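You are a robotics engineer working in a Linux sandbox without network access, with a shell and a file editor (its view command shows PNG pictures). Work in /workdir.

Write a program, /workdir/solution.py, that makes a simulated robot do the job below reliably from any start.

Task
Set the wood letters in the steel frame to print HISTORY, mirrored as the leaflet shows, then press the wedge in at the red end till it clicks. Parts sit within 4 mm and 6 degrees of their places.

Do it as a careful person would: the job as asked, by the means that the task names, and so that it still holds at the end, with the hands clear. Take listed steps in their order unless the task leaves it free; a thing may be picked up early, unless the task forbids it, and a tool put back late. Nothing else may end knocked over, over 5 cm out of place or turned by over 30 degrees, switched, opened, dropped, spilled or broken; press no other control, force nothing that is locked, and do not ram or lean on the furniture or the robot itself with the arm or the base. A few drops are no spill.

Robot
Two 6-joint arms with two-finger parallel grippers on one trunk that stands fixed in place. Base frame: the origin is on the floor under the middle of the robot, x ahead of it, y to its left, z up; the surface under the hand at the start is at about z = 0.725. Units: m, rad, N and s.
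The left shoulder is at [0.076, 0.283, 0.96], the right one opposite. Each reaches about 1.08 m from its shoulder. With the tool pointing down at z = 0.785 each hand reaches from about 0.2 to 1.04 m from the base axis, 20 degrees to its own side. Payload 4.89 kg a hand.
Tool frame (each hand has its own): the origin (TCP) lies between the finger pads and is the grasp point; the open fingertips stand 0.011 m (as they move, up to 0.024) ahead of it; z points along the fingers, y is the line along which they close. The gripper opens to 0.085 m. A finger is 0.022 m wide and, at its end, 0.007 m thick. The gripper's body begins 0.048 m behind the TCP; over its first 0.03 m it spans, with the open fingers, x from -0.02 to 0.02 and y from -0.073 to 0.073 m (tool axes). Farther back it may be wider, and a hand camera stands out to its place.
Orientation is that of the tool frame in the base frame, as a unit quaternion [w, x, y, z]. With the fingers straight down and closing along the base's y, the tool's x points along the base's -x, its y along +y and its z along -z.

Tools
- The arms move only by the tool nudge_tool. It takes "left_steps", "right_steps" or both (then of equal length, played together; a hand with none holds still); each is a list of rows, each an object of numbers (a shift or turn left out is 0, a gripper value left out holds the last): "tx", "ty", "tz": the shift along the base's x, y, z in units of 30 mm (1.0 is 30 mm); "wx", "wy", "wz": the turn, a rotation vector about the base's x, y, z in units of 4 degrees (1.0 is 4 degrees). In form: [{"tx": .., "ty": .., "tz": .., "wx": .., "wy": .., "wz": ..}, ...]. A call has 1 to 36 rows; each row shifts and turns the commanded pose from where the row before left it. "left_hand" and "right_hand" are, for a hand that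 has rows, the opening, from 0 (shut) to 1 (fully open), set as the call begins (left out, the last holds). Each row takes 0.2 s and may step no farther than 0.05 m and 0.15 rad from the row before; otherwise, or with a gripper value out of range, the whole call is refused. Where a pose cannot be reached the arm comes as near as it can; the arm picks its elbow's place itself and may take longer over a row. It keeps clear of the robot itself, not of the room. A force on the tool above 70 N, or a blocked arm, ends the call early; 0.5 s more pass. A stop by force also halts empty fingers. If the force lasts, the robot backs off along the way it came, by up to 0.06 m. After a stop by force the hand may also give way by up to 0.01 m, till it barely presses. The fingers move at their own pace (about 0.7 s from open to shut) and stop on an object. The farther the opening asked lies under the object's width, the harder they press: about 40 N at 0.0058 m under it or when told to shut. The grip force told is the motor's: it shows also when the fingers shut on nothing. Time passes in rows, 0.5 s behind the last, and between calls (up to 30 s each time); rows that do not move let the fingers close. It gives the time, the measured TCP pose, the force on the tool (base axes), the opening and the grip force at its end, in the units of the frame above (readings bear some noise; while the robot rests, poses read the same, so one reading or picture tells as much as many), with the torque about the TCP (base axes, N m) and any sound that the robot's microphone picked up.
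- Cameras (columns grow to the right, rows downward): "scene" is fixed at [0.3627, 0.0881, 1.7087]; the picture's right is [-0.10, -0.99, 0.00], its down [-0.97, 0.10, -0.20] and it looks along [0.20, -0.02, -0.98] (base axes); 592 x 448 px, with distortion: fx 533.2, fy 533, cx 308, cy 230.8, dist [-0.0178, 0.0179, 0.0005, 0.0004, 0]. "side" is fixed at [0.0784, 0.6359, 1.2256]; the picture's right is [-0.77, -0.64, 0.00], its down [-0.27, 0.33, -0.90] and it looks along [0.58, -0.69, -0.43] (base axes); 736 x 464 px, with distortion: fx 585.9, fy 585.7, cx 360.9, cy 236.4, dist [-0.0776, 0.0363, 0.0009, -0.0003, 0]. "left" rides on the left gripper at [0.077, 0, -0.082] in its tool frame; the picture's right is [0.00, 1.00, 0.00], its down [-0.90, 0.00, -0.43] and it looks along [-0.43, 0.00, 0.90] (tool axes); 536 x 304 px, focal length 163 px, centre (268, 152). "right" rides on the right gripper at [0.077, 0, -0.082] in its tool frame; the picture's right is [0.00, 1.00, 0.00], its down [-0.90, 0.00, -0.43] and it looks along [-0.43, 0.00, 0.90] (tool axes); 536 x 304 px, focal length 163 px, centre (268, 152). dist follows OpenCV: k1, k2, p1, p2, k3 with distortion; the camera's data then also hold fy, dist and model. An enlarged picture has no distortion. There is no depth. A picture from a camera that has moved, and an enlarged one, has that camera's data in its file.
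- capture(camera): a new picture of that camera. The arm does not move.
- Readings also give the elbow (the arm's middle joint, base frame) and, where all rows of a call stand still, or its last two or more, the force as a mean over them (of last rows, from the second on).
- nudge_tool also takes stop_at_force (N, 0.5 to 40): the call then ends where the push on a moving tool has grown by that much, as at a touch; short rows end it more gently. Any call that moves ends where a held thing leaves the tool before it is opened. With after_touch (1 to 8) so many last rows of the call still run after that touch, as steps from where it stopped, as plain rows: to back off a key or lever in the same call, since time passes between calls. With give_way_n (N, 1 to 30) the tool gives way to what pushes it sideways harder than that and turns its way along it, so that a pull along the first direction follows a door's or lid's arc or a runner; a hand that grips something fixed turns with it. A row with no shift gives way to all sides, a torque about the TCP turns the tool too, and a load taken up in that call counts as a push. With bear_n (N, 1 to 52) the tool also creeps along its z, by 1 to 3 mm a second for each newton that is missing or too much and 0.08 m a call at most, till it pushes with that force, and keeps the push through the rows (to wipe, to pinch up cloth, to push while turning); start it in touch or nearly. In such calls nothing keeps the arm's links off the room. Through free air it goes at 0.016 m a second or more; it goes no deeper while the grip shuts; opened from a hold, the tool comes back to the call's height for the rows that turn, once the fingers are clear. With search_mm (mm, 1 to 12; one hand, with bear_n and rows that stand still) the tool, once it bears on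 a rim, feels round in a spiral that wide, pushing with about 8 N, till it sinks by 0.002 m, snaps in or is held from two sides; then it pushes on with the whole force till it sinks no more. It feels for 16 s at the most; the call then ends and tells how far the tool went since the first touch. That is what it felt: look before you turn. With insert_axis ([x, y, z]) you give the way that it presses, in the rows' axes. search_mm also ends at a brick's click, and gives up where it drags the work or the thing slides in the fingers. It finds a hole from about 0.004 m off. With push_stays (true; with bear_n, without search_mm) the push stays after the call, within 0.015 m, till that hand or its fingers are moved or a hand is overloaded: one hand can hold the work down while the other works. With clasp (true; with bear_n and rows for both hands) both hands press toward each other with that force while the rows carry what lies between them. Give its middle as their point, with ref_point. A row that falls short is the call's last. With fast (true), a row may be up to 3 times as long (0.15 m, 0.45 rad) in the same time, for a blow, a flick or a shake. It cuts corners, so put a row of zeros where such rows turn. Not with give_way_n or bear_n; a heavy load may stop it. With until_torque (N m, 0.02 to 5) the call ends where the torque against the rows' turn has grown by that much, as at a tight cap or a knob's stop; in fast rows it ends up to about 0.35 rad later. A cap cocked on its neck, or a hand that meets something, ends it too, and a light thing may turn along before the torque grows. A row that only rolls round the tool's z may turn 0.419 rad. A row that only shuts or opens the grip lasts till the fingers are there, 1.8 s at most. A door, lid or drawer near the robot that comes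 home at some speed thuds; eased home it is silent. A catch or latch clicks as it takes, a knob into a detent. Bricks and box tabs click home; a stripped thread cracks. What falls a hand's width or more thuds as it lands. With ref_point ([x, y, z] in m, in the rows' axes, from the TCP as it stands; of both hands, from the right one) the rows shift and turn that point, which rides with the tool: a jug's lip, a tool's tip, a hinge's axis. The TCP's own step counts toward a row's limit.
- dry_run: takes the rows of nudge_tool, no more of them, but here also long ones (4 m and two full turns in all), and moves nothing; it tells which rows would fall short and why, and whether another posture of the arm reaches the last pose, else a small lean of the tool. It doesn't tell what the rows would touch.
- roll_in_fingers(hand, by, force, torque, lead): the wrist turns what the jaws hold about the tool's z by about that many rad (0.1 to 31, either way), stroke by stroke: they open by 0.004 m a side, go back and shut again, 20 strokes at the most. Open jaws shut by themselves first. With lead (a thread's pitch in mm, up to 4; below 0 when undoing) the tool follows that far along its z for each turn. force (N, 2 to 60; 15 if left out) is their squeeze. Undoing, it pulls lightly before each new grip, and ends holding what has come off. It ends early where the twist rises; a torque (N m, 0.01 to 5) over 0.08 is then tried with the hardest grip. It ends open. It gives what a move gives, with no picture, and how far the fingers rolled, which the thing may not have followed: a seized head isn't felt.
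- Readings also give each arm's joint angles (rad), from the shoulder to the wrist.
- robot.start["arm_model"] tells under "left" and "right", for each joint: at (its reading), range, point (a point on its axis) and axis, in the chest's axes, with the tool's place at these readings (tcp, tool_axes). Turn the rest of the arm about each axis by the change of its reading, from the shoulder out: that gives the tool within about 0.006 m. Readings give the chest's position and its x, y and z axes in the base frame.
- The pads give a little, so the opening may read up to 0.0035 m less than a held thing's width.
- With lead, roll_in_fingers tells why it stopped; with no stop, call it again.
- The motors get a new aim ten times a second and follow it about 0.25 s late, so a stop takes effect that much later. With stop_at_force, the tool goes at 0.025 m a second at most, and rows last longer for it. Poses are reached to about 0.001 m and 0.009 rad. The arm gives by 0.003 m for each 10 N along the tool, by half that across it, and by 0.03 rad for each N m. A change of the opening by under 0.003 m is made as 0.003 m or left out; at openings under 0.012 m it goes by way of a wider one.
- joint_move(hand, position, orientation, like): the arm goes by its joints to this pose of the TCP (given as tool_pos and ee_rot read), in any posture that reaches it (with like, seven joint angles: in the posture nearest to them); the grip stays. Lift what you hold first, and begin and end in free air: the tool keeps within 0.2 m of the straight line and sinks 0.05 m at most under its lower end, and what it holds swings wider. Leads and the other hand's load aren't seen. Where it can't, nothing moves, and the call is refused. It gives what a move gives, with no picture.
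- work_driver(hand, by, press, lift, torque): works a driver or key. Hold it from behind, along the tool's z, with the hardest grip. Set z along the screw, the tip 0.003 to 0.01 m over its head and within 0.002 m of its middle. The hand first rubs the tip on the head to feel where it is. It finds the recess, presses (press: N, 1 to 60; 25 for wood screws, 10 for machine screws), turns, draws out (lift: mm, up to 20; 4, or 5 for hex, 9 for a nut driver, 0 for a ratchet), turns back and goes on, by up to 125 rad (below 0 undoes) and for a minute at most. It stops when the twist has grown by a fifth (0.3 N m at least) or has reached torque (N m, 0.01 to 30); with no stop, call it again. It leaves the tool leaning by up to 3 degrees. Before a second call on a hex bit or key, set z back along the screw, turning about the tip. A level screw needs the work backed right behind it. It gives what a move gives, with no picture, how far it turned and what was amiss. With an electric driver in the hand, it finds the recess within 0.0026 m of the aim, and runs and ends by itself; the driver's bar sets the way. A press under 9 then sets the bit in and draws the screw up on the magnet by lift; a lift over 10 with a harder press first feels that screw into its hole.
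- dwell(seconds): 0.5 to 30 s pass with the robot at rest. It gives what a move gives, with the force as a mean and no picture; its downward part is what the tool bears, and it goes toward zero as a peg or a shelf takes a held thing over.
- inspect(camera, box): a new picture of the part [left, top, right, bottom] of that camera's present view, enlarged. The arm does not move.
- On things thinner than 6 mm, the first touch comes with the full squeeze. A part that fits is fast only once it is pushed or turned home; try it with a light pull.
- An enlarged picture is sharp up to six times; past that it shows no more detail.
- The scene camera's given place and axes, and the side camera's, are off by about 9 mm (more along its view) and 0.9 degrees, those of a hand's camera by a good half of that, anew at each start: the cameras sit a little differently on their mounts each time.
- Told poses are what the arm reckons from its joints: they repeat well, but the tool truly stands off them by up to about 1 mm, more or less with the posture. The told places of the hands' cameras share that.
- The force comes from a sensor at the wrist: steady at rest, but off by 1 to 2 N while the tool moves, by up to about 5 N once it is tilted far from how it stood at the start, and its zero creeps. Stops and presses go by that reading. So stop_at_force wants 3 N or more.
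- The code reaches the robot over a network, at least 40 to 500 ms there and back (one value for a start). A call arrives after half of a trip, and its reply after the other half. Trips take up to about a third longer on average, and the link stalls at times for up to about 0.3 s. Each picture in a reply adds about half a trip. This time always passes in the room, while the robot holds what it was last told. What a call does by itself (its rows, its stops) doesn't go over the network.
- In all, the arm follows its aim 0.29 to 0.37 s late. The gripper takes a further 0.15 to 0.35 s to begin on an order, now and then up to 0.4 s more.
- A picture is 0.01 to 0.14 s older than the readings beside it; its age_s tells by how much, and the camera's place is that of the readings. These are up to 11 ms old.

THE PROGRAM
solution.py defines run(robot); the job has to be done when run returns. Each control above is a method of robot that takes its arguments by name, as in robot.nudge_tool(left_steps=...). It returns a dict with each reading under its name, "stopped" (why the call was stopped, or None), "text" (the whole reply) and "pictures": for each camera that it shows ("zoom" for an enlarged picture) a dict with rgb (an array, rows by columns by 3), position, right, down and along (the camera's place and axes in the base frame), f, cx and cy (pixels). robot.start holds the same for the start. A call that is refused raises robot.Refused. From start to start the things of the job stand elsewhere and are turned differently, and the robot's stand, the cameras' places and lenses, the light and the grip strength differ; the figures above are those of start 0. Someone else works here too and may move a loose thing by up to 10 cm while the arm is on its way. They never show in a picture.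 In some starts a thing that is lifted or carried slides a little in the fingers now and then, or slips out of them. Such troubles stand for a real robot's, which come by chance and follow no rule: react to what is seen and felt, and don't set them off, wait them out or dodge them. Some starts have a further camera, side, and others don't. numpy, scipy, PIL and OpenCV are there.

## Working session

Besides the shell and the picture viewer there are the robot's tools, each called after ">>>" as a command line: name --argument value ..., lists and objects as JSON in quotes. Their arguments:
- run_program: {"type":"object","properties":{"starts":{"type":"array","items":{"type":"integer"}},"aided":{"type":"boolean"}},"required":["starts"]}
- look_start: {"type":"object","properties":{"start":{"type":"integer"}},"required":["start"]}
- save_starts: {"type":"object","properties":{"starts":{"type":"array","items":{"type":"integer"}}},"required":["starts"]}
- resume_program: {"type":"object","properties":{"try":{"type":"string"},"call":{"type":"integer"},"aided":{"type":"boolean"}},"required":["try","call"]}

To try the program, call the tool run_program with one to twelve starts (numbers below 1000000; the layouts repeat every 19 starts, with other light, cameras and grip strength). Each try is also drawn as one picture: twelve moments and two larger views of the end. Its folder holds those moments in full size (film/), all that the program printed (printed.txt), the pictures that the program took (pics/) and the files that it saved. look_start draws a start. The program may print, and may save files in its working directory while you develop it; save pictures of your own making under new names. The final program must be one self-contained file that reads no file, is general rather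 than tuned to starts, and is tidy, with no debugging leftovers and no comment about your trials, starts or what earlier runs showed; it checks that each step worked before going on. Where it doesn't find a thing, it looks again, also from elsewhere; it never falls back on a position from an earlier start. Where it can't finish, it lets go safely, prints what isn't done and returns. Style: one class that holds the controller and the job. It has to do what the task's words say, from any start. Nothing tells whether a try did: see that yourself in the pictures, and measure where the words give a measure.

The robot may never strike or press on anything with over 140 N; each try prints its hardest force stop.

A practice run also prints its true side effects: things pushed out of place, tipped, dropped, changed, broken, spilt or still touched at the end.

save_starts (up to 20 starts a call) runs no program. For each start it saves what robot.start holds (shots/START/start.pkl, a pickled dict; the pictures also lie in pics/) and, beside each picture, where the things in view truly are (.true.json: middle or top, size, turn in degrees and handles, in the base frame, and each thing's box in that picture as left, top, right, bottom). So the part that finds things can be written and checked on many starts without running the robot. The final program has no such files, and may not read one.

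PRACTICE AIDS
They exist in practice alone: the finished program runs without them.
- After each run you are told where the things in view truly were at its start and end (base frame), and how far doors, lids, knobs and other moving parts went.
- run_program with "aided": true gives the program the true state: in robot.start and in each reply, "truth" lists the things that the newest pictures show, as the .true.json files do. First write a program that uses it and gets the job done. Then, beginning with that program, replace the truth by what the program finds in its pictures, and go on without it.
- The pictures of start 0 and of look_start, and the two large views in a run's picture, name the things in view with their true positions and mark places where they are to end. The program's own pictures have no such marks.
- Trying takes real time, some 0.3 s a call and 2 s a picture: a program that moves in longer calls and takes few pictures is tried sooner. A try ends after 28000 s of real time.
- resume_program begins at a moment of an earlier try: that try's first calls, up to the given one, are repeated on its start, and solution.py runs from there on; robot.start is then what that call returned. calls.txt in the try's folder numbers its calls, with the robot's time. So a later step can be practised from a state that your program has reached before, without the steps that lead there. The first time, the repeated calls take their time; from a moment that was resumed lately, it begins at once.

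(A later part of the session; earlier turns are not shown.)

View /tmp/m0.png

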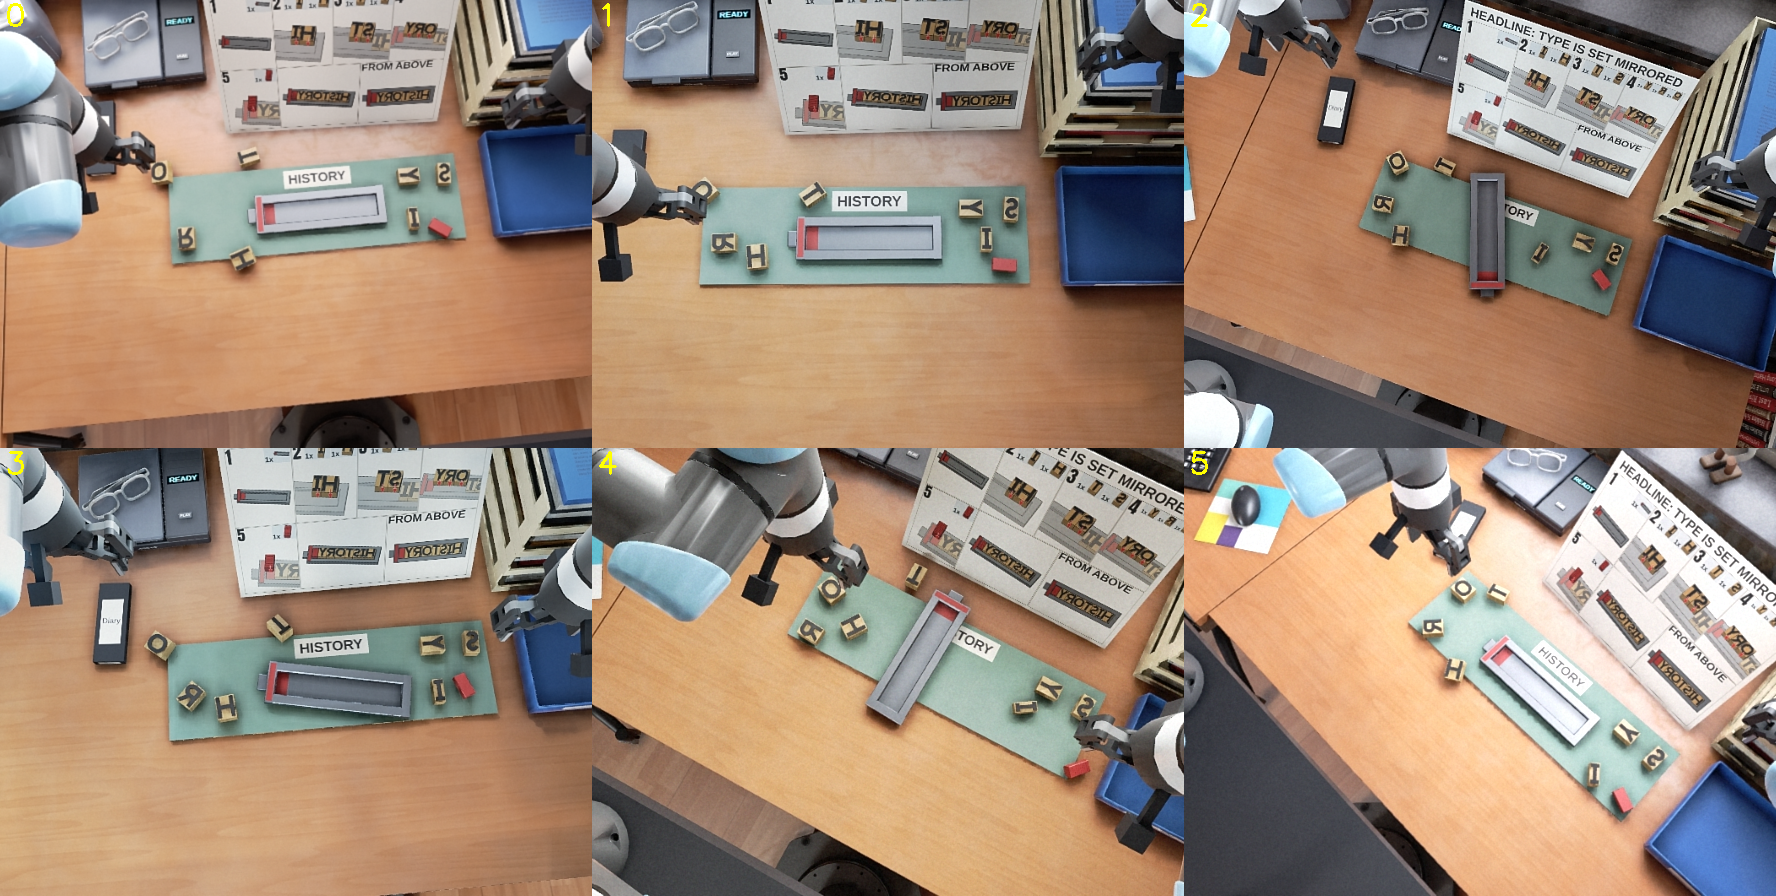

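View /tmp/m1.png

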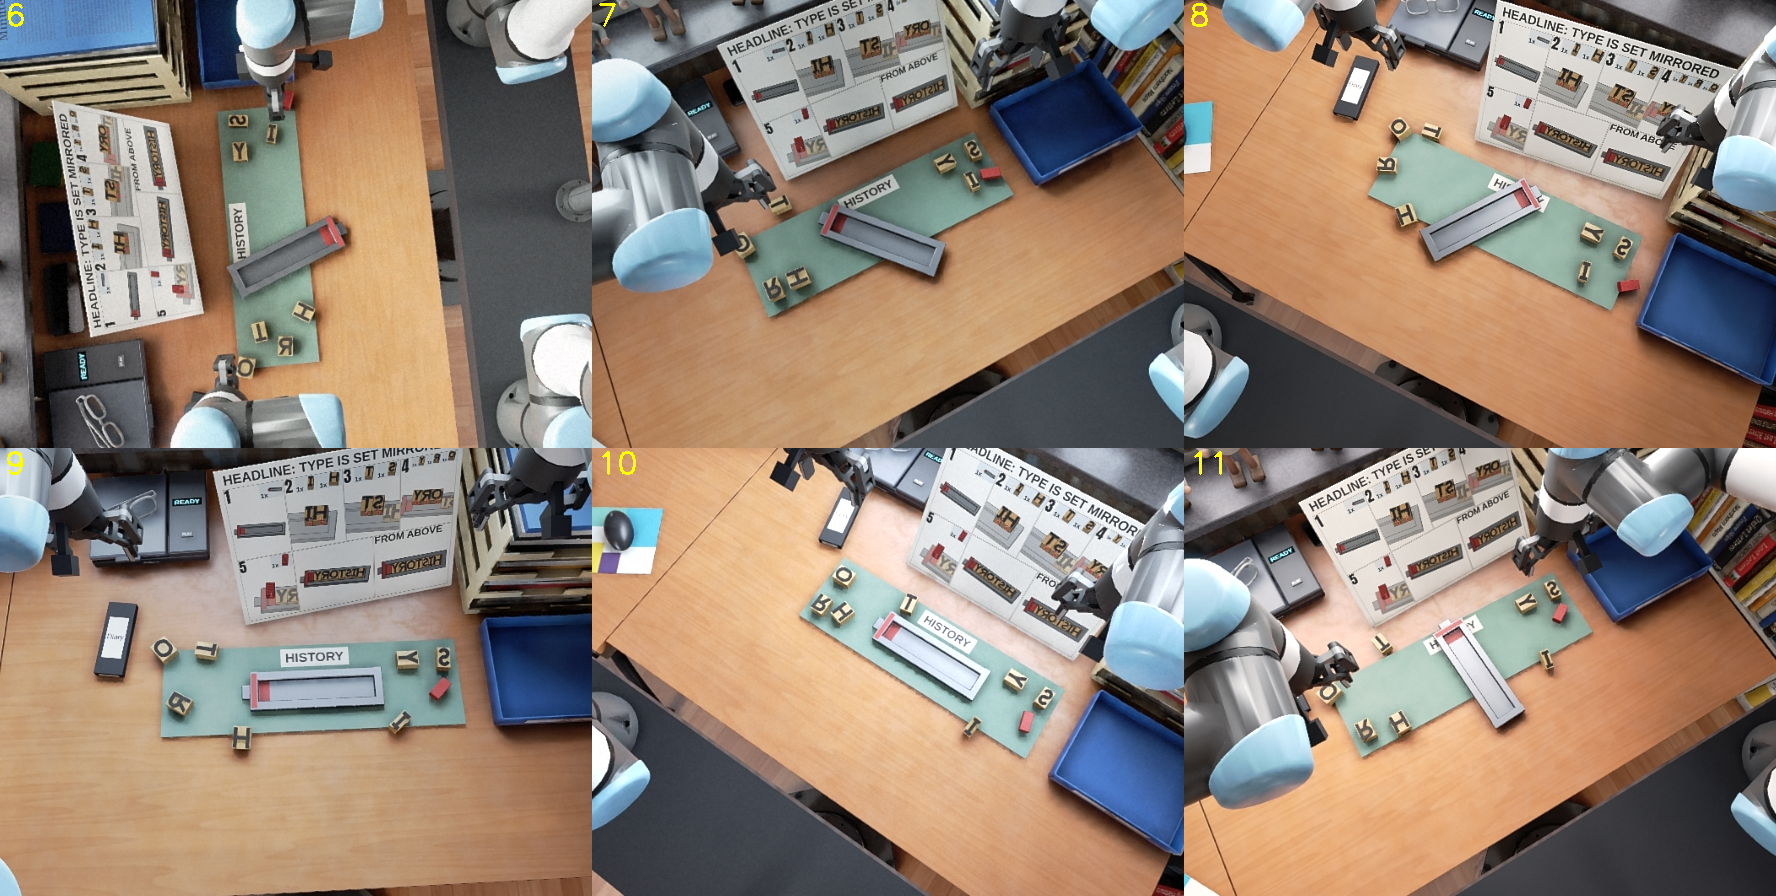

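View /tmp/m2.png

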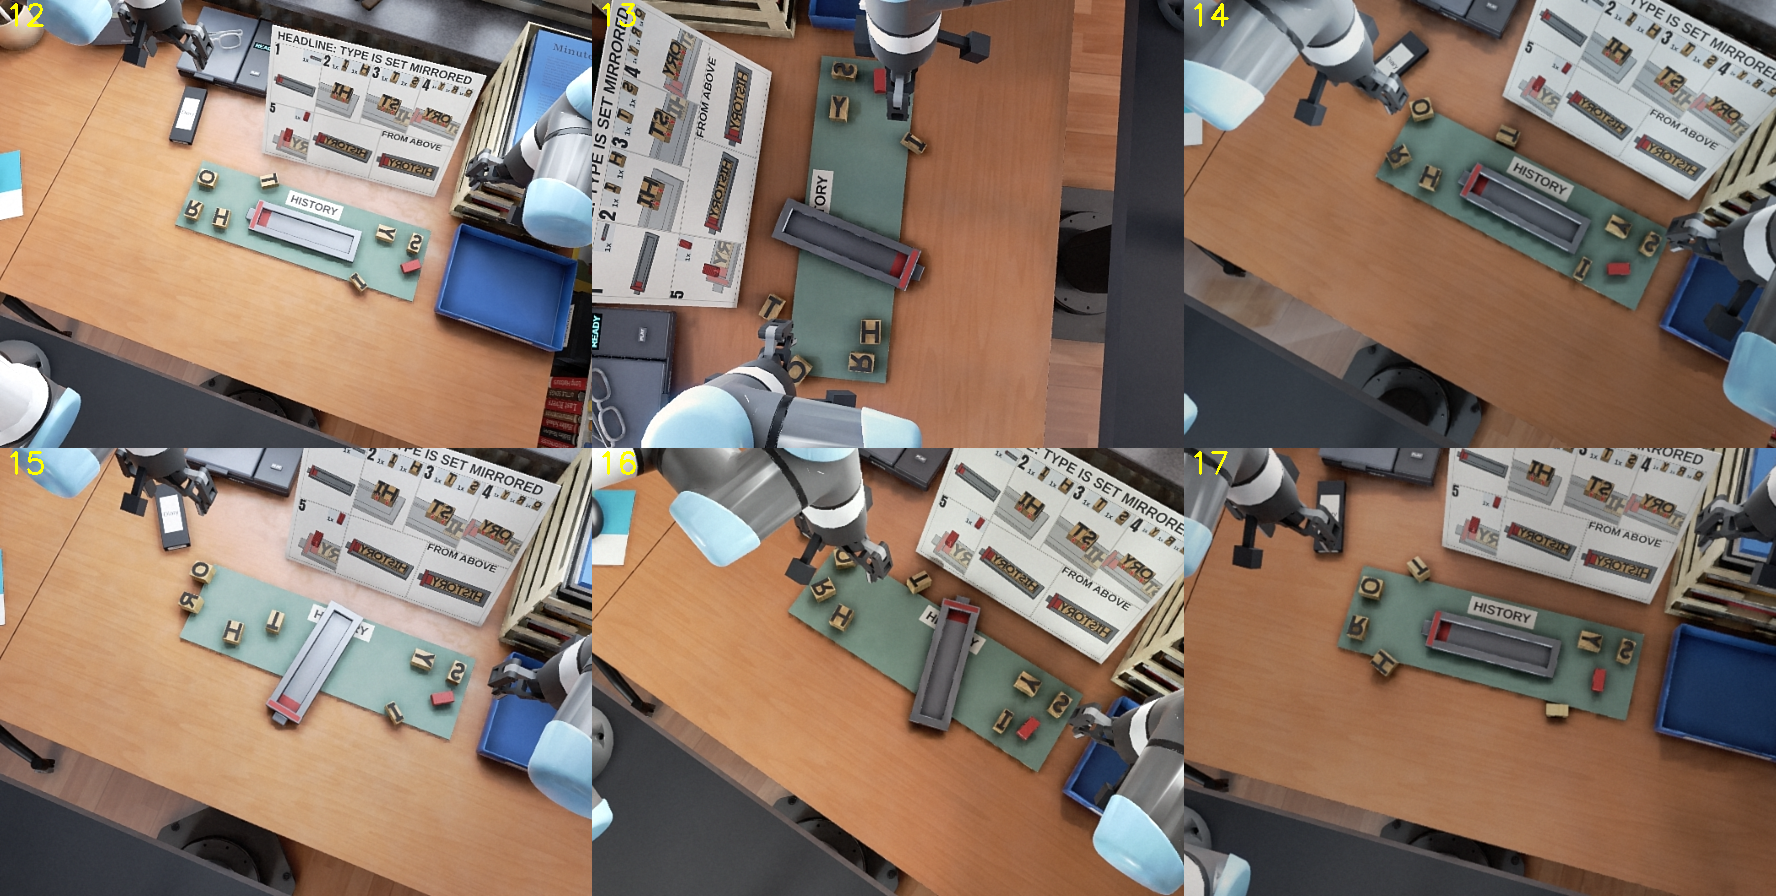

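>>> look_start --start 18

```text
time: 0.0
left_tool_pos: [0.6531, 0.2294, 1.0695]
left_ee_rot: [0.0, 0.0, 1.0, 0.0]
left_ft_force: [0.1, 0.0, 0.0]
left_wrist_torque: [0.0, 0.01, 0.0]
left_width: 0.0851
left_gripper_force: 0.0
left_joint angles: [0.094, 0.286, 0.0, 1.426, 1.714, 1.571, 0.094]
left_elbow: [0.179, 0.4019, 1.3678]
right_tool_pos: [0.7036, -0.2213, 1.0006]
right_ee_rot: [0.0, 0.001, 1.0, 0.0]
right_ft_force: [0.0, 0.0, -0.1]
right_wrist_torque: [0.0, 0.0, 0.0]
right_width: 0.0851
right_gripper_force: 0.1
right_joint angles: [0.099, 0.442, 0.0, 1.393, 1.834, 1.571, 0.101]
right_elbow: [0.2402, -0.3948, 1.3441]
chest position: [0.0, -0.0001, 0.9599]
chest axes: [[1.0, -0.0002, 0.0], [0.0002, 1.0, 0.0], [0.0, 0.0, 1.0]]
pictures: runs/002_start18/pics/000_scene.png, runs/002_start18/pics/000_right.png, runs/002_start18/pics/000_left.png, runs/002_start18/pics/000_side.png
```

View /workdir/runs/002_start18/pics/000_scene.png

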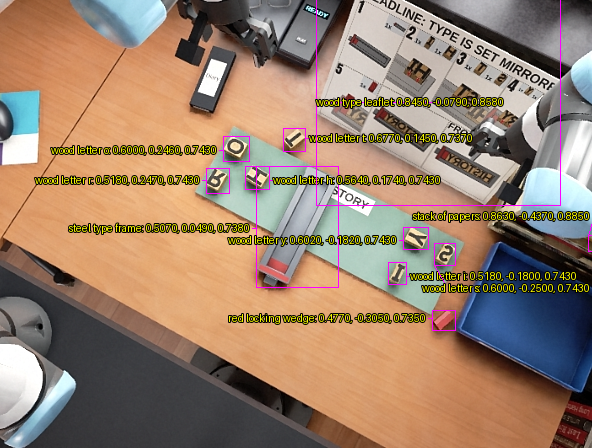

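```bash
cd /workdir
cat > solution.py <<'E'
import numpy as np, cv2, pickle
def run(robot):
    def proj(p,P):
        d=np.array(P)-p['position']; z=d@p['along']
        return p['cx']+p['f']*(d@p['right'])/z, p['cy']+p['f']*(d@p['down'])/z
    def zoom(cam,P,r,name):
        p=robot.start['pictures'][cam]
        u,v=proj(p,P)
        H,W=p['rgb'].shape[:2]
        box=[int(max(0,u-r)),int(max(0,v-r*0.75)),int(min(W,u+r)),int(min(H,v+r*.75))]
        o=robot.inspect(camera=cam,box=box)
        z=o['pictures']['zoom']
        print(name,box,{k:(v.shape if k=='rgb' else v) for k,v in z.items()},o['time'])
        cv2.imwrite(name+'.png',z['rgb'][:,:,::-1])
    print(robot.start['truth'])
    print([k for k in dir(robot) if not k.startswith('_')])
    zoom('scene',[0.82,-0.03,0.86],130,'z_leaf')
    zoom('scene',[0.77,-0.10,0.79],65,'z_leaf2')
    zoom('scene',[0.77,0.06,0.79],65,'z_leaf3')
    zoom('scene',[0.552,0.0,0.74],70,'z_frame')
    zoom('scene',[0.552,-0.2,0.74],50,'z_r')
    zoom('scene',[0.552,0.2,0.74],50,'z_l')
    zoom('side',[0.552,0.0,0.74],80,'z_sframe')
    zoom('side',[0.552,0.2,0.74],80,'z_sl')
    zoom('side',[0.552,-0.2,0.74],60,'z_sr')
E
```

```text
(no output)
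```

>>> run_program --starts '[12]' --aided true

```text
start 12: the program crashed; ended at 0 s after 1 calls; force stops 0; side effects: none; picture: runs/003_start12/film.png
truly, at the start (base frame, m): steel type frame middle [0.548, -0.003, 0.738], turned -89.0 degrees; wood letter h middle [0.514, 0.177, 0.743], turned -83.0 degrees; wood letter i middle [0.476, -0.159, 0.743], turned 149.0 degrees; wood letter s middle [0.6, -0.252, 0.743], turned -94.0 degrees; wood letter t middle [0.634, 0.106, 0.743], turned -148.0 degrees; wood letter o middle [0.593, 0.244, 0.743], turned 1.0 degrees; wood letter r middle [0.511, 0.244, 0.743], turned 91.0 degrees; wood letter y middle [0.601, -0.184, 0.743], turned -179.0 degrees; red locking wedge middle [0.546, -0.257, 0.741], turned 36.0 degrees; blue folder middle [0.865, -0.439, 0.986], turned -89.0 degrees; stack of papers middle [0.865, -0.436, 0.973], turned -90.0 degrees; black folder middle [0.867, -0.434, 0.96], turned -90.0 degrees; stack of papers middle [0.865, -0.436, 0.947], turned -91.0 degrees; black folder middle [0.865, -0.435, 0.933], turned -91.0 degrees; stack of papers middle [0.863, -0.437, 0.885], turned -90.0 degrees; stack of papers middle [0.866, -0.438, 0.875], turned -91.0 degrees
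truly, at the end (base frame, m): steel type frame middle [0.548, -0.003, 0.738], turned -89.0 degrees; wood letter h middle [0.514, 0.177, 0.743], turned -83.0 degrees; wood letter i middle [0.476, -0.159, 0.743], turned 149.0 degrees; wood letter s middle [0.6, -0.252, 0.743], turned -94.0 degrees; wood letter t middle [0.634, 0.106, 0.743], turned -148.0 degrees; wood letter o middle [0.593, 0.244, 0.743], turned 1.0 degrees; wood letter r middle [0.511, 0.244, 0.743], turned 91.0 degrees; wood letter y middle [0.601, -0.184, 0.743], turned -179.0 degrees; red locking wedge middle [0.546, -0.257, 0.741], turned 36.0 degrees; blue folder middle [0.865, -0.439, 0.986], turned -89.0 degrees; stack of papers middle [0.865, -0.436, 0.973], turned -90.0 degrees; black folder middle [0.867, -0.434, 0.96], turned -90.0 degrees; stack of papers middle [0.865, -0.436, 0.947], turned -91.0 degrees; black folder middle [0.865, -0.435, 0.933], turned -91.0 degrees; stack of papers middle [0.863, -0.437, 0.885], turned -90.0 degrees; stack of papers middle [0.866, -0.438, 0.875], turned -91.0 degrees
', 'centre': [0.6, -0.252, 0.743], 'size': [0.024, 0.04, 0.023], 'yaw': -94.0, 'tilt': 0, 'foot_top_z': [0.731, 0.754]}, {'name': 'wood letter t', 'centre': [0.634, 0.106, 0.743], 'size': [0.026, 0.04, 0.023], 'yaw': -148.0, 'tilt': 0, 'foot_top_z': [0.731, 0.754]}, {'name': 'wood letter o', 'centre': [0.593, 0.244, 0.743], 'size': [0.034, 0.04, 0.023], 'yaw': 1.0, 'tilt': 0, 'foot_top_z': [0.731, 0.754]}, {'name': 'wood letter r', 'centre': [0.511, 0.244, 0.743], 'size': [0.03, 0.04, 0.023], 'yaw': 91.0, 'tilt': 0, 'foot_top_z': [0.731, 0.754]}, {'name': 'wood letter y', 'centre': [0.601, -0.184, 0.743], 'size': [0.028, 0.04, 0.023], 'yaw': -179.0, 'tilt': 0, 'foot_top_z': [0.731, 0.754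]}, {'name': 'red locking wedge', 'centre': [0.546, -0.257, 0.741], 'size': [0.02, 0.04, 0.02], 'yaw': 36.0, 'tilt': 0, 'foot_top_z': [0.731, 0.751]}, {'name': 'blue folder', 'centre': [0.865, -0.439, 0.986], 'size': [0.21, 0.297, 0.013], 'yaw': -89.0, 'tilt': 0, 'foot_top_z': [0.979, 0.993]}, {'name': 'stack of papers', 'centre': [0.865, -0.436, 0.973], 'size': [0.21, 0.297, 0.013], 'yaw': -90.0, 'tilt': 0, 'foot_top_z': [0.966, 0.979]}, {'name': 'black folder', 'centre': [0.867, -0.434, 0.96], 'size': [0.21, 0.297, 0.013], 'yaw': -90.0, 'tilt': 0, 'foot_top_z': [0.953, 0.966]}, {'name': 'stack of papers', 'centre': [0.865, -0.436, 0.947], 'size': [0.21, 0.297, 0.013], 'yaw': -91.0, 'tilt': 0, 'foot_top_z': [0.94, 0.953]}, {'name': 'black folder', 'centre': [0.865, -0.435, 0.933], 'size': [0.21, 0.297, 0.013], 'yaw': -91.0, 'tilt': 0, 'foot_top_z': [0.927, 0.94]}, {'name': 'stack of papers', 'centre': [0.863, -0.437, 0.885], 'size': [0.21, 0.297, 0.011], 'yaw': -90.0, 'tilt': 0, 'foot_top_z': [0.88, 0.891]}, {'name': 'stack of papers', 'centre': [0.866, -0.438, 0.875], 'size': [0.21, 0.297, 0.009], 'yaw': -91.0, 'tilt': 0, 'foot_top_z': [0.871, 0.88]}]
['Refused', 'start']
Traceback (most recent call last):
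  File "solution.py", line 17, in run
    zoom('scene',[0.82,-0.03,0.86],130,'z_leaf')
    ~~~~^^^^^^^^^^^^^^^^^^^^^^^^^^^^^^^^^^^^^^^^
  File "solution.py", line 13, in zoom
    print(name,box,{k:(v.shape if k=='rgb' else v) for k,v in z.items()},o['time'])
                                                                         ~^^^^^^^^
KeyError: 'time'
```

```bash
cd /workdir; sed -i "s/,o\['time'\])/,list(o))/; /print(robot.start\['truth'\])/d" solution.py; ls runs/003_start12
```

```text
calls.txt
film
film.png
pics
printed.txt
solution.py
```

>>> run_program --starts '[12]' --aided true

```text
start 12: the program ran to its end; ended at 2 s after 9 calls; force stops 0; side effects: none; picture: runs/004_start12/film.png
truly, at the start (base frame, m): steel type frame middle [0.548, -0.003, 0.738], turned -89.0 degrees; wood letter h middle [0.514, 0.177, 0.743], turned -83.0 degrees; wood letter i middle [0.476, -0.159, 0.743], turned 149.0 degrees; wood letter s middle [0.6, -0.252, 0.743], turned -94.0 degrees; wood letter t middle [0.634, 0.106, 0.743], turned -148.0 degrees; wood letter o middle [0.593, 0.244, 0.743], turned 1.0 degrees; wood letter r middle [0.511, 0.244, 0.743], turned 91.0 degrees; wood letter y middle [0.601, -0.184, 0.743], turned -179.0 degrees; red locking wedge middle [0.546, -0.257, 0.741], turned 36.0 degrees; blue folder middle [0.865, -0.439, 0.986], turned -89.0 degrees; stack of papers middle [0.865, -0.436, 0.973], turned -90.0 degrees; black folder middle [0.867, -0.434, 0.96], turned -90.0 degrees; stack of papers middle [0.865, -0.436, 0.947], turned -91.0 degrees; black folder middle [0.865, -0.435, 0.933], turned -91.0 degrees; stack of papers middle [0.863, -0.437, 0.885], turned -90.0 degrees; stack of papers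 middle [0.866, -0.438, 0.875], turned -91.0 degrees
truly, at the end (base frame, m): steel type frame middle [0.548, -0.003, 0.738], turned -89.0 degrees; wood letter h middle [0.514, 0.177, 0.743], turned -83.0 degrees; wood letter i middle [0.476, -0.159, 0.743], turned 149.0 degrees; wood letter s middle [0.6, -0.252, 0.743], turned -94.0 degrees; wood letter t middle [0.634, 0.106, 0.743], turned -148.0 degrees; wood letter o middle [0.593, 0.244, 0.743], turned 1.0 degrees; wood letter r middle [0.511, 0.244, 0.743], turned 91.0 degrees; wood letter y middle [0.601, -0.184, 0.743], turned -179.0 degrees; red locking wedge middle [0.546, -0.257, 0.741], turned 36.0 degrees; blue folder middle [0.865, -0.439, 0.986], turned -89.0 degrees; stack of papers middle [0.865, -0.436, 0.973], turned -90.0 degrees; black folder middle [0.867, -0.434, 0.96], turned -90.0 degrees; stack of papers middle [0.865, -0.436, 0.947], turned -91.0 degrees; black folder middle [0.865, -0.435, 0.933], turned -91.0 degrees; stack of papers middle [0.863, -0.437, 0.885], turned -90.0 degrees; stack of papers middle [0.866, -0.438, 0.875], turned -91.0 degrees
9035, -0.3183, -0.287 ]), 'along': array([ 0.2707,  0.0954, -0.9579]), 'f': 2077.6, 'cx': 286.9, 'cy': 709.3, 'age_s': 0.087, 'rgb': (450, 592, 3)} ['stopped', 'text', '4.54 times; it has an f, cx and cy of its own', 'truth', 'pictures']
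z_frame [233, 173, 373, 278] {'position': array([ 0.2705, -0.1108,  1.7143]), 'right': array([ 0.3323, -0.9432,  0.    ]), 'down': array([-0.9035, -0.3183, -0.287 ]), 'along': array([ 0.2707,  0.0954, -0.9579]), 'f': 1932.0, 'cx': 317.2, 'cy': 247.6, 'age_s': 0.097, 'rgb': (450, 592, 3)} ['stopped', 'text', '4.22 times; it has an f, cx and cy of its own', 'truth', 'pictures']
z_r [339, 217, 439, 292] {'position': array([ 0.2705, -0.1108,  1.7143]), 'right': array([ 0.3323, -0.9432,  0.    ]), 'down': array([-0.9035, -0.3183, -0.287 ]), 'along': array([ 0.2707,  0.0954, -0.9579]), 'f': 2702.9, 'cx': -183.2, 'cy': 84.8, 'age_s': 0.067, 'rgb': (450, 592, 3)} ['stopped', 'text', '5.91 times; it has an f, cx and cy of its own', 'truth', 'pictures']
z_l [170, 160, 270, 235] {'position': array([ 0.2705, -0.1108,  1.7143]), 'right': array([ 0.3323, -0.9432,  0.    ]), 'down': array([-0.9035, -0.3183, -0.287 ]), 'along': array([ 0.2707,  0.0954, -0.9579]), 'f': 2698.3, 'cx': 816.2, 'cy': 422.2, 'age_s': 0.104, 'rgb': (450, 592, 3)} ['stopped', 'text', '5.90 times; it has an f, cx and cy of its own', 'truth', 'pictures']
z_sframe [285, 242, 445, 362] {'position': array([ 0.1086, -0.7202,  1.1897]), 'right': array([ 0.8559, -0.5172,  0.    ]), 'down': array([-0.1898, -0.3141, -0.9302]), 'along': array([ 0.4811,  0.7962, -0.367 ]), 'f': 2238.8, 'cx': 352.0, 'cy': -21.5, 'age_s': 0.115, 'rgb': (461, 736, 3)} ['stopped', 'text', '3.82 times; it has an f, cx and cy of its own', 'truth', 'pictures']
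z_sl [230, 200, 390, 320] {'position': array([ 0.1086, -0.7202,  1.1897]), 'right': array([ 0.8559, -0.5172,  0.    ]), 'down': array([-0.1898, -0.3141, -0.9302]), 'along': array([ 0.4811,  0.7962, -0.367 ]), 'f': 2238.8, 'cx': 563.5, 'cy': 139.7, 'age_s': 0.116, 'rgb': (461, 736, 3)} ['stopped', 'text', '3.82 times; it has an f, cx and cy of its own', 'truth', 'pictures']
z_sr [382, 317, 502, 407] {'position': array([ 0.1086, -0.7202,  1.1897]), 'right': array([ 0.8559, -0.5172,  0.    ]), 'down': array([-0.1898, -0.3141, -0.9302]), 'along': array([ 0.4811,  0.7962, -0.367 ]), 'f': 2948.6, 'cx': -44.0, 'cy': -406.4, 'age_s': 0.096, 'rgb': (461, 736, 3)} ['stopped', 'text', '5.03 times; it has an f, cx and cy of its own', 'truth', 'pictures']
```

```bash
cd /workdir; ls runs/004_start12 runs/004_start12/pics; cat > mont.py <<'E'
import sys, cv2, numpy as np
def mont(files,out,cols=2,w=None):
    ims=[cv2.imread(f) if isinstance(f,str) else f for f in files]
    if w: ims=[cv2.resize(i,(w,int(i.shape[0]*w/i.shape[1])),interpolation=cv2.INTER_AREA if w<i.shape[1] else cv2.INTER_CUBIC) for i in ims]
    H=max(i.shape[0] for i in ims); W=max(i.shape[1] for i in ims)
    rows=(len(ims)+cols-1)//cols
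    M=np.zeros((rows*H,cols*W,3),np.uint8)
    for k,i in enumerate(ims):
        if i.ndim==2: i=np.dstack([i]*3)
        M[k//cols*H:k//cols*H+i.shape[0],k%cols*W:k%cols*W+i.shape[1]]=i
    cv2.imwrite(out,M)
if __name__=='__main__':
    mont(sys.argv[4:],sys.argv[1],int(sys.argv[2]),int(sys.argv[3]) or None)
E
cd runs/004_start12; python3 ../../mont.py /tmp/a.png 3 0 z_leaf.png z_leaf2.png z_leaf3.png z_frame.png z_r.png z_l.png;  python3 ../../mont.py /tmp/b.png 2 0 z_sframe.png z_sl.png z_sr.png
```

```text
runs/004_start12:
calls.txt
film
film.png
pics
printed.txt
solution.py
z_frame.png
z_l.png
z_leaf.png
z_leaf2.png
z_leaf3.png
z_r.png
z_sframe.png
z_sl.png
z_sr.png

runs/004_start12/pics:
000_left.json
000_left.png
000_right.json
000_right.png
000_scene.json
000_scene.png
000_side.json
000_side.png
001_zoom.json
001_zoom.png
002_zoom.json
002_zoom.png
003_zoom.json
003_zoom.png
004_zoom.json
004_zoom.png
005_zoom.json
005_zoom.png
006_zoom.json
006_zoom.png
007_zoom.json
007_zoom.png
008_zoom.json
008_zoom.png
009_zoom.json
009_zoom.png
```

View /tmp/a.png

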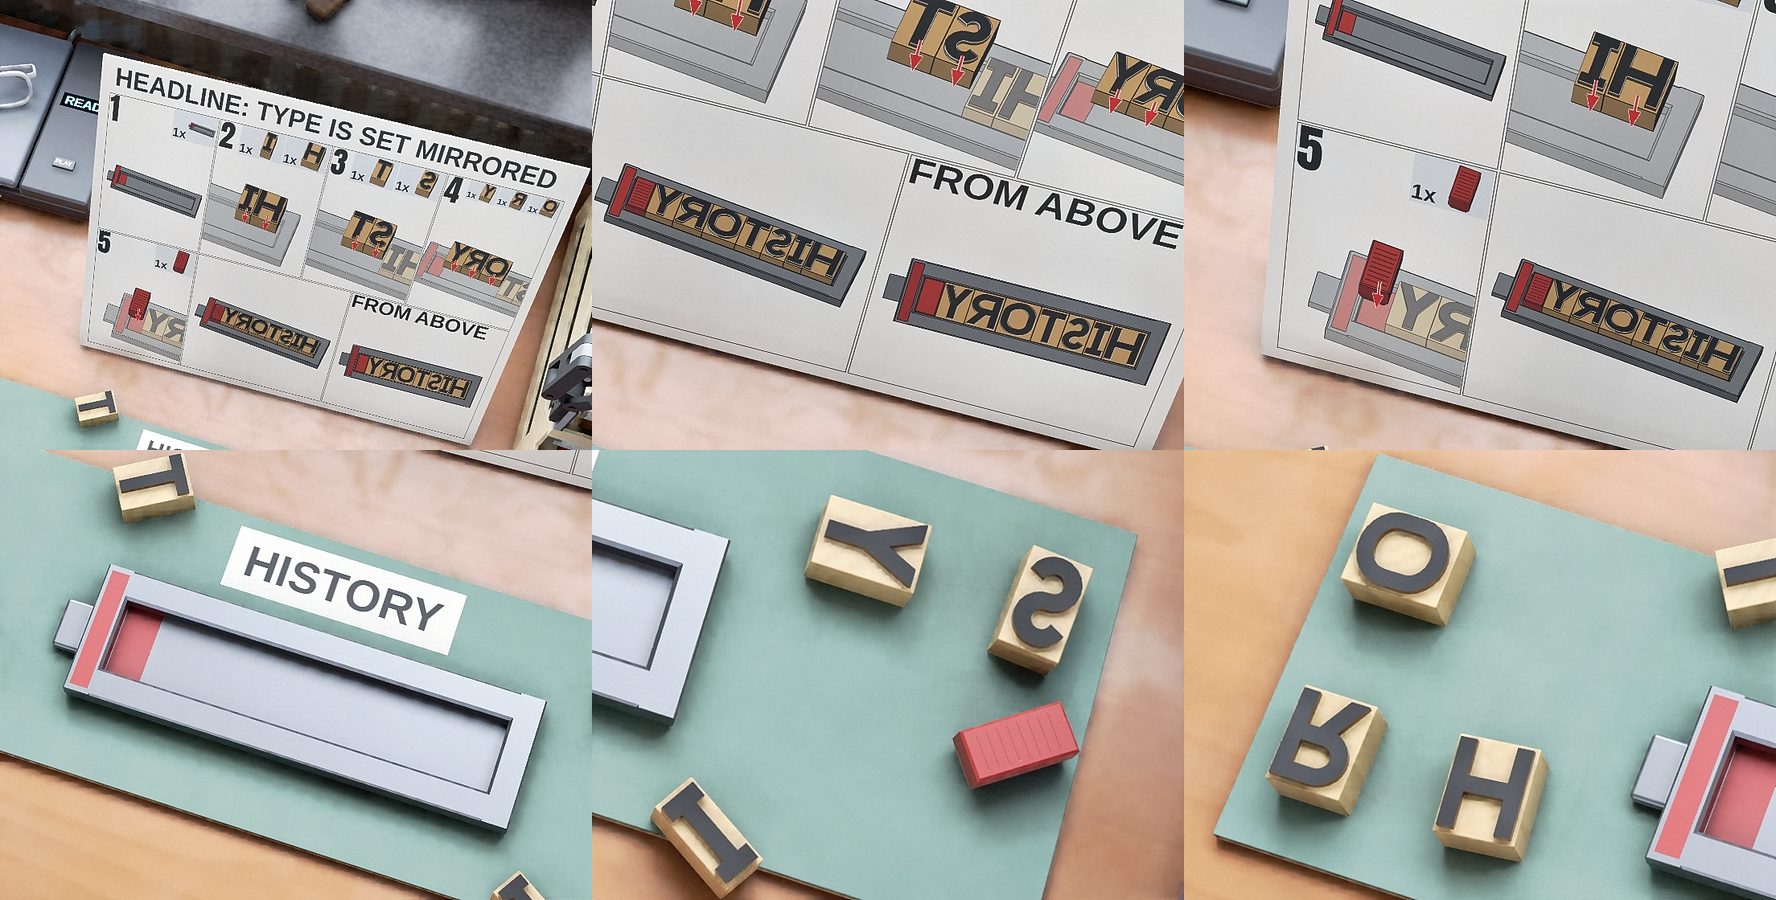

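View /tmp/b.png

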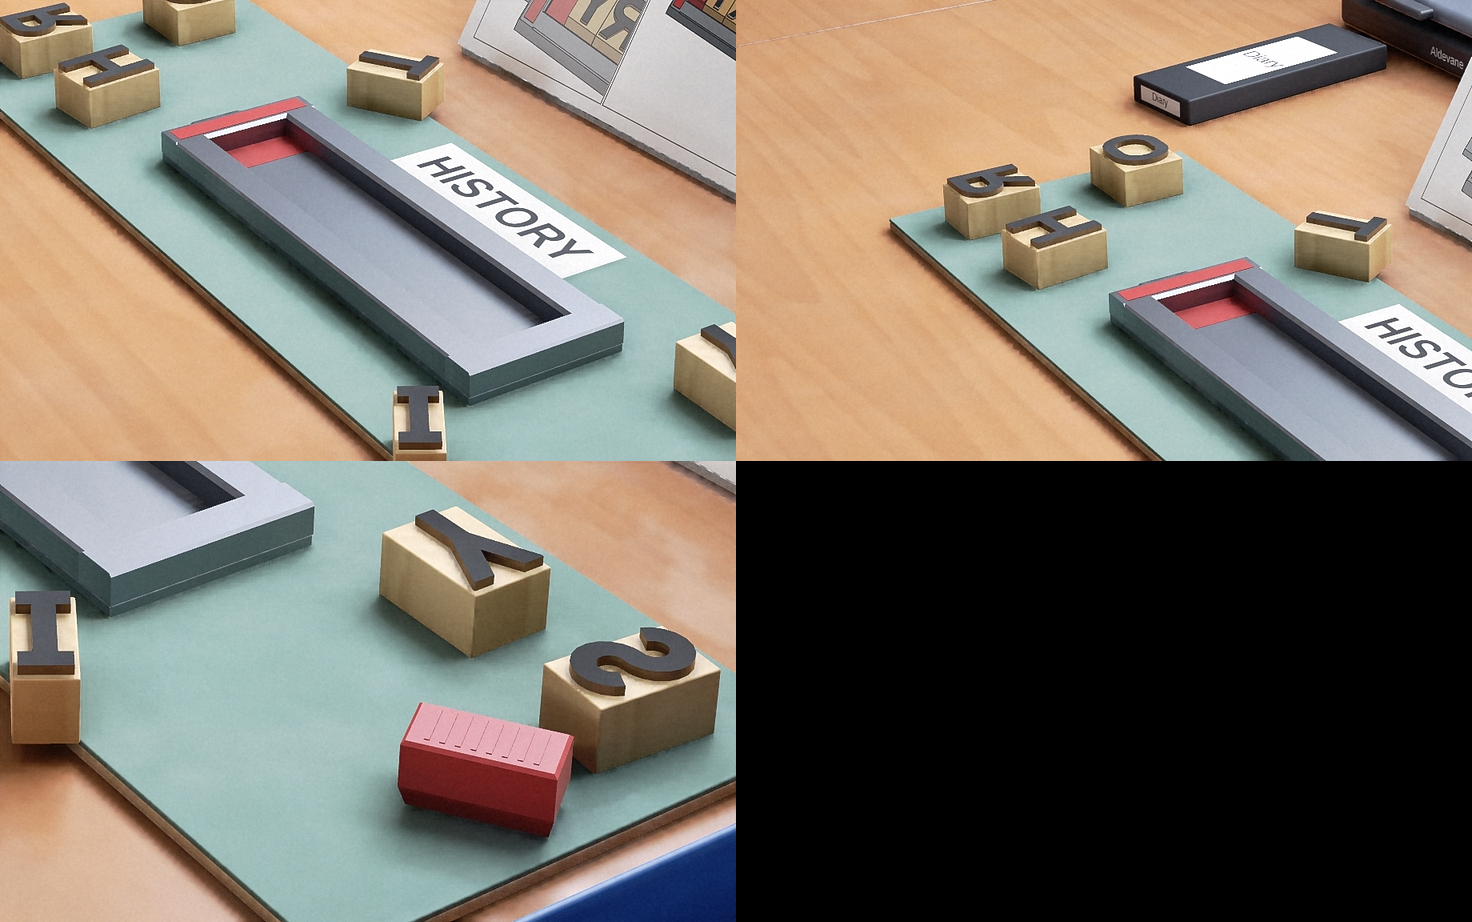

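```bash
cd /workdir
cat > solution.py <<'E'
import numpy as np, cv2, pickle, time
from scipy.spatial.transform import Rotation as Ro
def down(yaw,tilt=0,roll=0):
    return (Ro.from_euler('z',yaw,degrees=True)*Ro.from_quat([0,1,0,0])*Ro.from_euler('y',tilt,degrees=True)*Ro.from_euler('x',roll,degrees=True))
class C:
    def __init__(s,robot):
        s.r=robot; s.o=robot.start; s.pics=[]
    def pose(s,h):
        q=s.o[h+'_ee_rot']; return np.array(s.o[h+'_tool_pos']),Ro.from_quat([q[1],q[2],q[3],q[0]])
    def move(s,h,p,R,op=None,step=0.04,**kw):
        p0,R0=s.pose(h); d=np.array(p)-p0; w=(R*R0.inv()).as_rotvec()
        n=int(max(1,np.ceil(np.linalg.norm(d)/step),np.ceil(np.linalg.norm(w)/0.14)))
        row=dict(zip(['tx','ty','tz','wx','wy','wz'],map(float,np.r_[d/n/0.03,np.degrees(w)/n/4])))
        a={h+'_steps':[row]*n}
        if op is not None: a[h+'_hand']=op
        t=time.time()
        s.o=s.r.nudge_tool(**a,**kw)
        p1,R1=s.pose(h)
        print('move',h,n,np.round(p,4),'err',np.round((p1-p)*1000,1),np.round(np.degrees((R1*R.inv()).as_rotvec()),2),s.o['stopped'],s.o['time'],s.o[h+'_ft_force'],s.o[h+'_width'],list(s.o['pictures']),round(time.time()-t,1))
        return s.o
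    def zoom(s,h,P,r,tag):
        p,R=s.pose(h); M=R.as_matrix()
        d=M.T@(np.array(P)-p)-np.array([0.077,0,-0.082])
        z=d@[-0.43,0,0.903]; u=268+163.3*d[1]/z; v=152+163.3*(d@[-0.903,0,-0.43])/z
        ry=r*304/536
        u=np.clip(u,r,536-r); v=np.clip(v,ry,304-ry)
        t=time.time()
        o=s.r.inspect(camera=h,box=[int(u-r),int(v-ry),int(u+r),int(v+ry)])
        z=o['pictures']['zoom']; z['tag']=tag; z['hand']=h; z['tool']=(p,M); z['width']=s.o[h+'_width']
        s.pics.append(z)
def run(robot):
    c=C(robot); h='left'
    T={t['name']:t for t in robot.start['truth']}
    o=c.move('right',[0.45,-0.45,1.0],down(0))
    print(o['text'])
    F=np.array([0.548,-0.003,0.74])
    for yaw,tilt,dz in [(0,0,0.08),(50,0,0.08),(100,0,0.08),(150,0,0.08),(90,-20,0.10),(0,-20,0.08),(-50,0,0.08),(-100,0,0.08),(-90,-20,0.12)]:
        c.move(h,F+[0,0,dz],down(yaw,tilt))
        c.o=robot.dwell(seconds=0.5); print('   ',c.o[h+'_tool_pos'],c.o[h+'_ee_rot'],c.o[h+'_joint angles'])
        c.zoom(h,F,134,'frame')
    for y,yaw in [(-0.1,-90),(-0.1,0),(-0.1,90),(0.1,90),(0.1,0),(0.1,-90)]:
        P=F+[0,y,0]
        c.move(h,P+[0,0,0.05],down(yaw))
        c.o=robot.dwell(seconds=0.5)
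        c.zoom(h,P,55,'end')
    for n in ['wood letter t','wood letter o','wood letter r','wood letter h','wood letter i','red locking wedge','wood letter s','wood letter y']:
        P=np.array(T[n]['centre'])
        for yaw,tilt in [(-60,0),(0,-25),(60,0)]:
            R=down(yaw,tilt)
            c.move(h,P+[0,0,0.06]+(R.apply([-0.02,0,0]) if tilt else 0),R)
            c.o=robot.dwell(seconds=0.5)
            c.zoom(h,P,45,n)
    c.move(h,[0.42,0.1,0.8],down(0))
    for op in [1,0.6,0.47,0.3,0.0]:
        c.move(h,[0.42,0.1,0.76],down(0),op)
        c.o=robot.dwell(seconds=1)
        c.zoom(h,[0.42,0.1,0.75],134,'fingers')
        o=c.move(h,[0.42,0.1,0.72],down(0),step=0.002,stop_at_force=4)
        print(o['text'] if op==1 else o[h+'_tool_pos'])
    c.move(h,[0.42,0.1,0.8],down(0))
    print(robot.dry_run(left_steps=[{'tx':30}])['text'])
    pickle.dump(c.pics,open('pics.pkl','wb'))
E
```

```text
(no output)
```

>>> run_program --starts '[12]' --aided true

```text
start 12: the program ran to its end; ended at 188 s after 141 calls; force stops 0; side effects: none; picture: runs/005_start12/film.png
truly, at the start (base frame, m): steel type frame middle [0.548, -0.003, 0.738], turned -89.0 degrees; wood letter h middle [0.514, 0.177, 0.743], turned -83.0 degrees; wood letter i middle [0.476, -0.159, 0.743], turned 149.0 degrees; wood letter s middle [0.6, -0.252, 0.743], turned -94.0 degrees; wood letter t middle [0.634, 0.106, 0.743], turned -148.0 degrees; wood letter o middle [0.593, 0.244, 0.743], turned 1.0 degrees; wood letter r middle [0.511, 0.244, 0.743], turned 91.0 degrees; wood letter y middle [0.601, -0.184, 0.743], turned -179.0 degrees; red locking wedge middle [0.546, -0.257, 0.741], turned 36.0 degrees; blue folder middle [0.865, -0.439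, 0.986], turned -89.0 degrees; stack of papers middle [0.865, -0.436, 0.973], turned -90.0 degrees; black folder middle [0.867, -0.434, 0.96], turned -90.0 degrees; stack of papers middle [0.865, -0.436, 0.947], turned -91.0 degrees; black folder middle [0.865, -0.435, 0.933], turned -91.0 degrees; stack of papers middle [0.863, -0.437, 0.885], turned -90.0 degrees; stack of papers middle [0.866, -0.438, 0.875], turned -91.0 degrees
truly, at the end (base frame, m): steel type frame middle [0.548, -0.003, 0.738], turned -89.0 degrees; wood letter h middle [0.514, 0.177, 0.743], turned -83.0 degrees; wood letter i middle [0.476, -0.159, 0.743], turned 149.0 degrees; wood letter s middle [0.6, -0.252, 0.743], turned -94.0 degrees; wood letter t middle [0.634, 0.106, 0.743], turned -148.0 degrees; wood letter o middle [0.593, 0.244, 0.743], turned 1.0 degrees; wood letter r middle [0.511, 0.244, 0.743], turned 91.0 degrees; wood letter y middle [0.601, -0.184, 0.743], turned -179.0 degrees; red locking wedge middle [0.546, -0.257, 0.741], turned 36.0 degrees; wood type board middle [0.556, -0.003, 0.728], turned -89.0 degrees; in tray middle [0.57, -0.462, 0.747], turned -90.0 degrees; wood type leaflet middle [0.81, -0.051, 0.858], turned -87.0 degrees; pocket diary middle [0.736, 0.357, 0.733], turned -82.0 degrees; blue folder middle [0.865, -0.439, 0.986], turned -89.0 degrees; stack of papers middle [0.865, -0.436, 0.973], turned -90.0 degrees; black folder middle [0.867, -0.434, 0.96], turned -90.0 degrees
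truly, parts that move: disc player play key slides from 0 (shut) to 2 (open) mm: -0 at the start, -0 to -0 on the way, -0 at the end; disc player lid turns from 0 (shut) to 75 (open) degrees: -0 at the start, -0 to -0 on the way, -0 at the end; radio aerial tip slides from 0 (shut) to 170 (open) mm: 0 at the start, 0 to 0 on the way, 0 at the end
01, -0.4498, 0.9998]
right_ee_rot: [0.0, 0.0, 1.0, 0.0]
right_ft_force: [-0.2, 0.1, -0.5]
right_wrist_torque: [0.02, -0.01, 0.02]
right_width: 0.0851
right_gripper_force: 0.1
right_joint angles: [-0.426, -0.243, 0.0, 2.154, 1.911, 1.571, -0.426]
right_elbow: [-0.0299, -0.371, 1.3731]
left joints allow a turn about the tool's z of: [3.491, -2.618]
chest position: [-0.0, -0.0001, 0.9599]
chest axes: [[1.0, 0.0, 0.0], [0.0, 1.0, 0.0], [0.0, 0.0, 1.0]]
stopped in row 15 (left hand): the force on the tool changed by as much as was asked; the commanded pose now lies on the row's line, as far along as the tool got
move left 1 [0.42 0.1  0.76] err [0.3 0.  0.1] [ 0.46 -0.11  0.23] None 166.0 [0.8, 0.5, -0.3] 0.0512 [] 1.4
move left 21 [0.42 0.1  0.72] err [ 0.1 -0.3 25.4] [ 0.   -0.23  0.23] stopped in row 10 (left hand): the force on the tool changed by as much as was asked; the commanded pose now lies on the row's line, as far along as the tool got 170.4 [1.0, -0.3, 1.9] 0.0512 [] 2.0
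[0.4201, 0.0997, 0.7454]
move left 1 [0.42 0.1  0.76] err [ 0.  -0.3 -0.1] [-0.11  0.34 -0.34] None 171.9 [0.6, 0.2, -0.6] 0.0403 [] 1.1
move left 20 [0.42 0.1  0.72] err [ 0.1 -0.3 27. ] [-0.11  0.23 -0.11] stopped in row 9 (left hand): the force on the tool changed by as much as was asked; the commanded pose now lies on the row's line, as far along as the tool got 176.0 [0.5, -0.4, 0.3] 0.0403 [] 1.8
[0.4201, 0.0997, 0.747]
move left 1 [0.42 0.1  0.76] err [ 0.3  0.1 -0.2] [ 0.11 -0.34 -0.11] None 177.5 [0.5, 0.0, -0.1] 0.0253 [] 1.1
move left 20 [0.42 0.1  0.72] err [ 0.1 -0.1 28.6] [ 0.11 -0.34 -0.11] stopped in row 8 (left hand): the force on the tool changed by as much as was asked; the commanded pose now lies on the row's line, as far along as the tool got 181.4 [0.1, 0.6, 1.1] 0.0253 [] 1.6
[0.4201, 0.0999, 0.7486]
move left 1 [0.42 0.1  0.76] err [-0.3  0.1 -0.1] [-0.11  0.23  0.46] None 182.9 [0.1, 0.5, -0.2] 0.0 [] 1.3
move left 20 [0.42 0.1  0.72] err [-0.3  0.1 28.7] [-0.11  0.23  0.46] stopped in row 8 (left hand): the force on the tool changed by as much as was asked; the commanded pose now lies on the row's line, as far along as the tool got 187.1 [0.0, -0.1, 0.9] 0.0 [] 2.2
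[0.4197, 0.1001, 0.7487]
move left 2 [0.42 0.1  0.8 ] err [0.4 0.6 0. ] [ 0.34  0.23 -0.11] None 188.1 [0.3, 0.1, -0.1] 0.0 [] 1.1
left hand would fall short: row 1 (row 1: joint 3 at its end (1 is at the shoulder); short by 0.395 m and 0.0 rad; no clear posture reaches the last pose from here)
```

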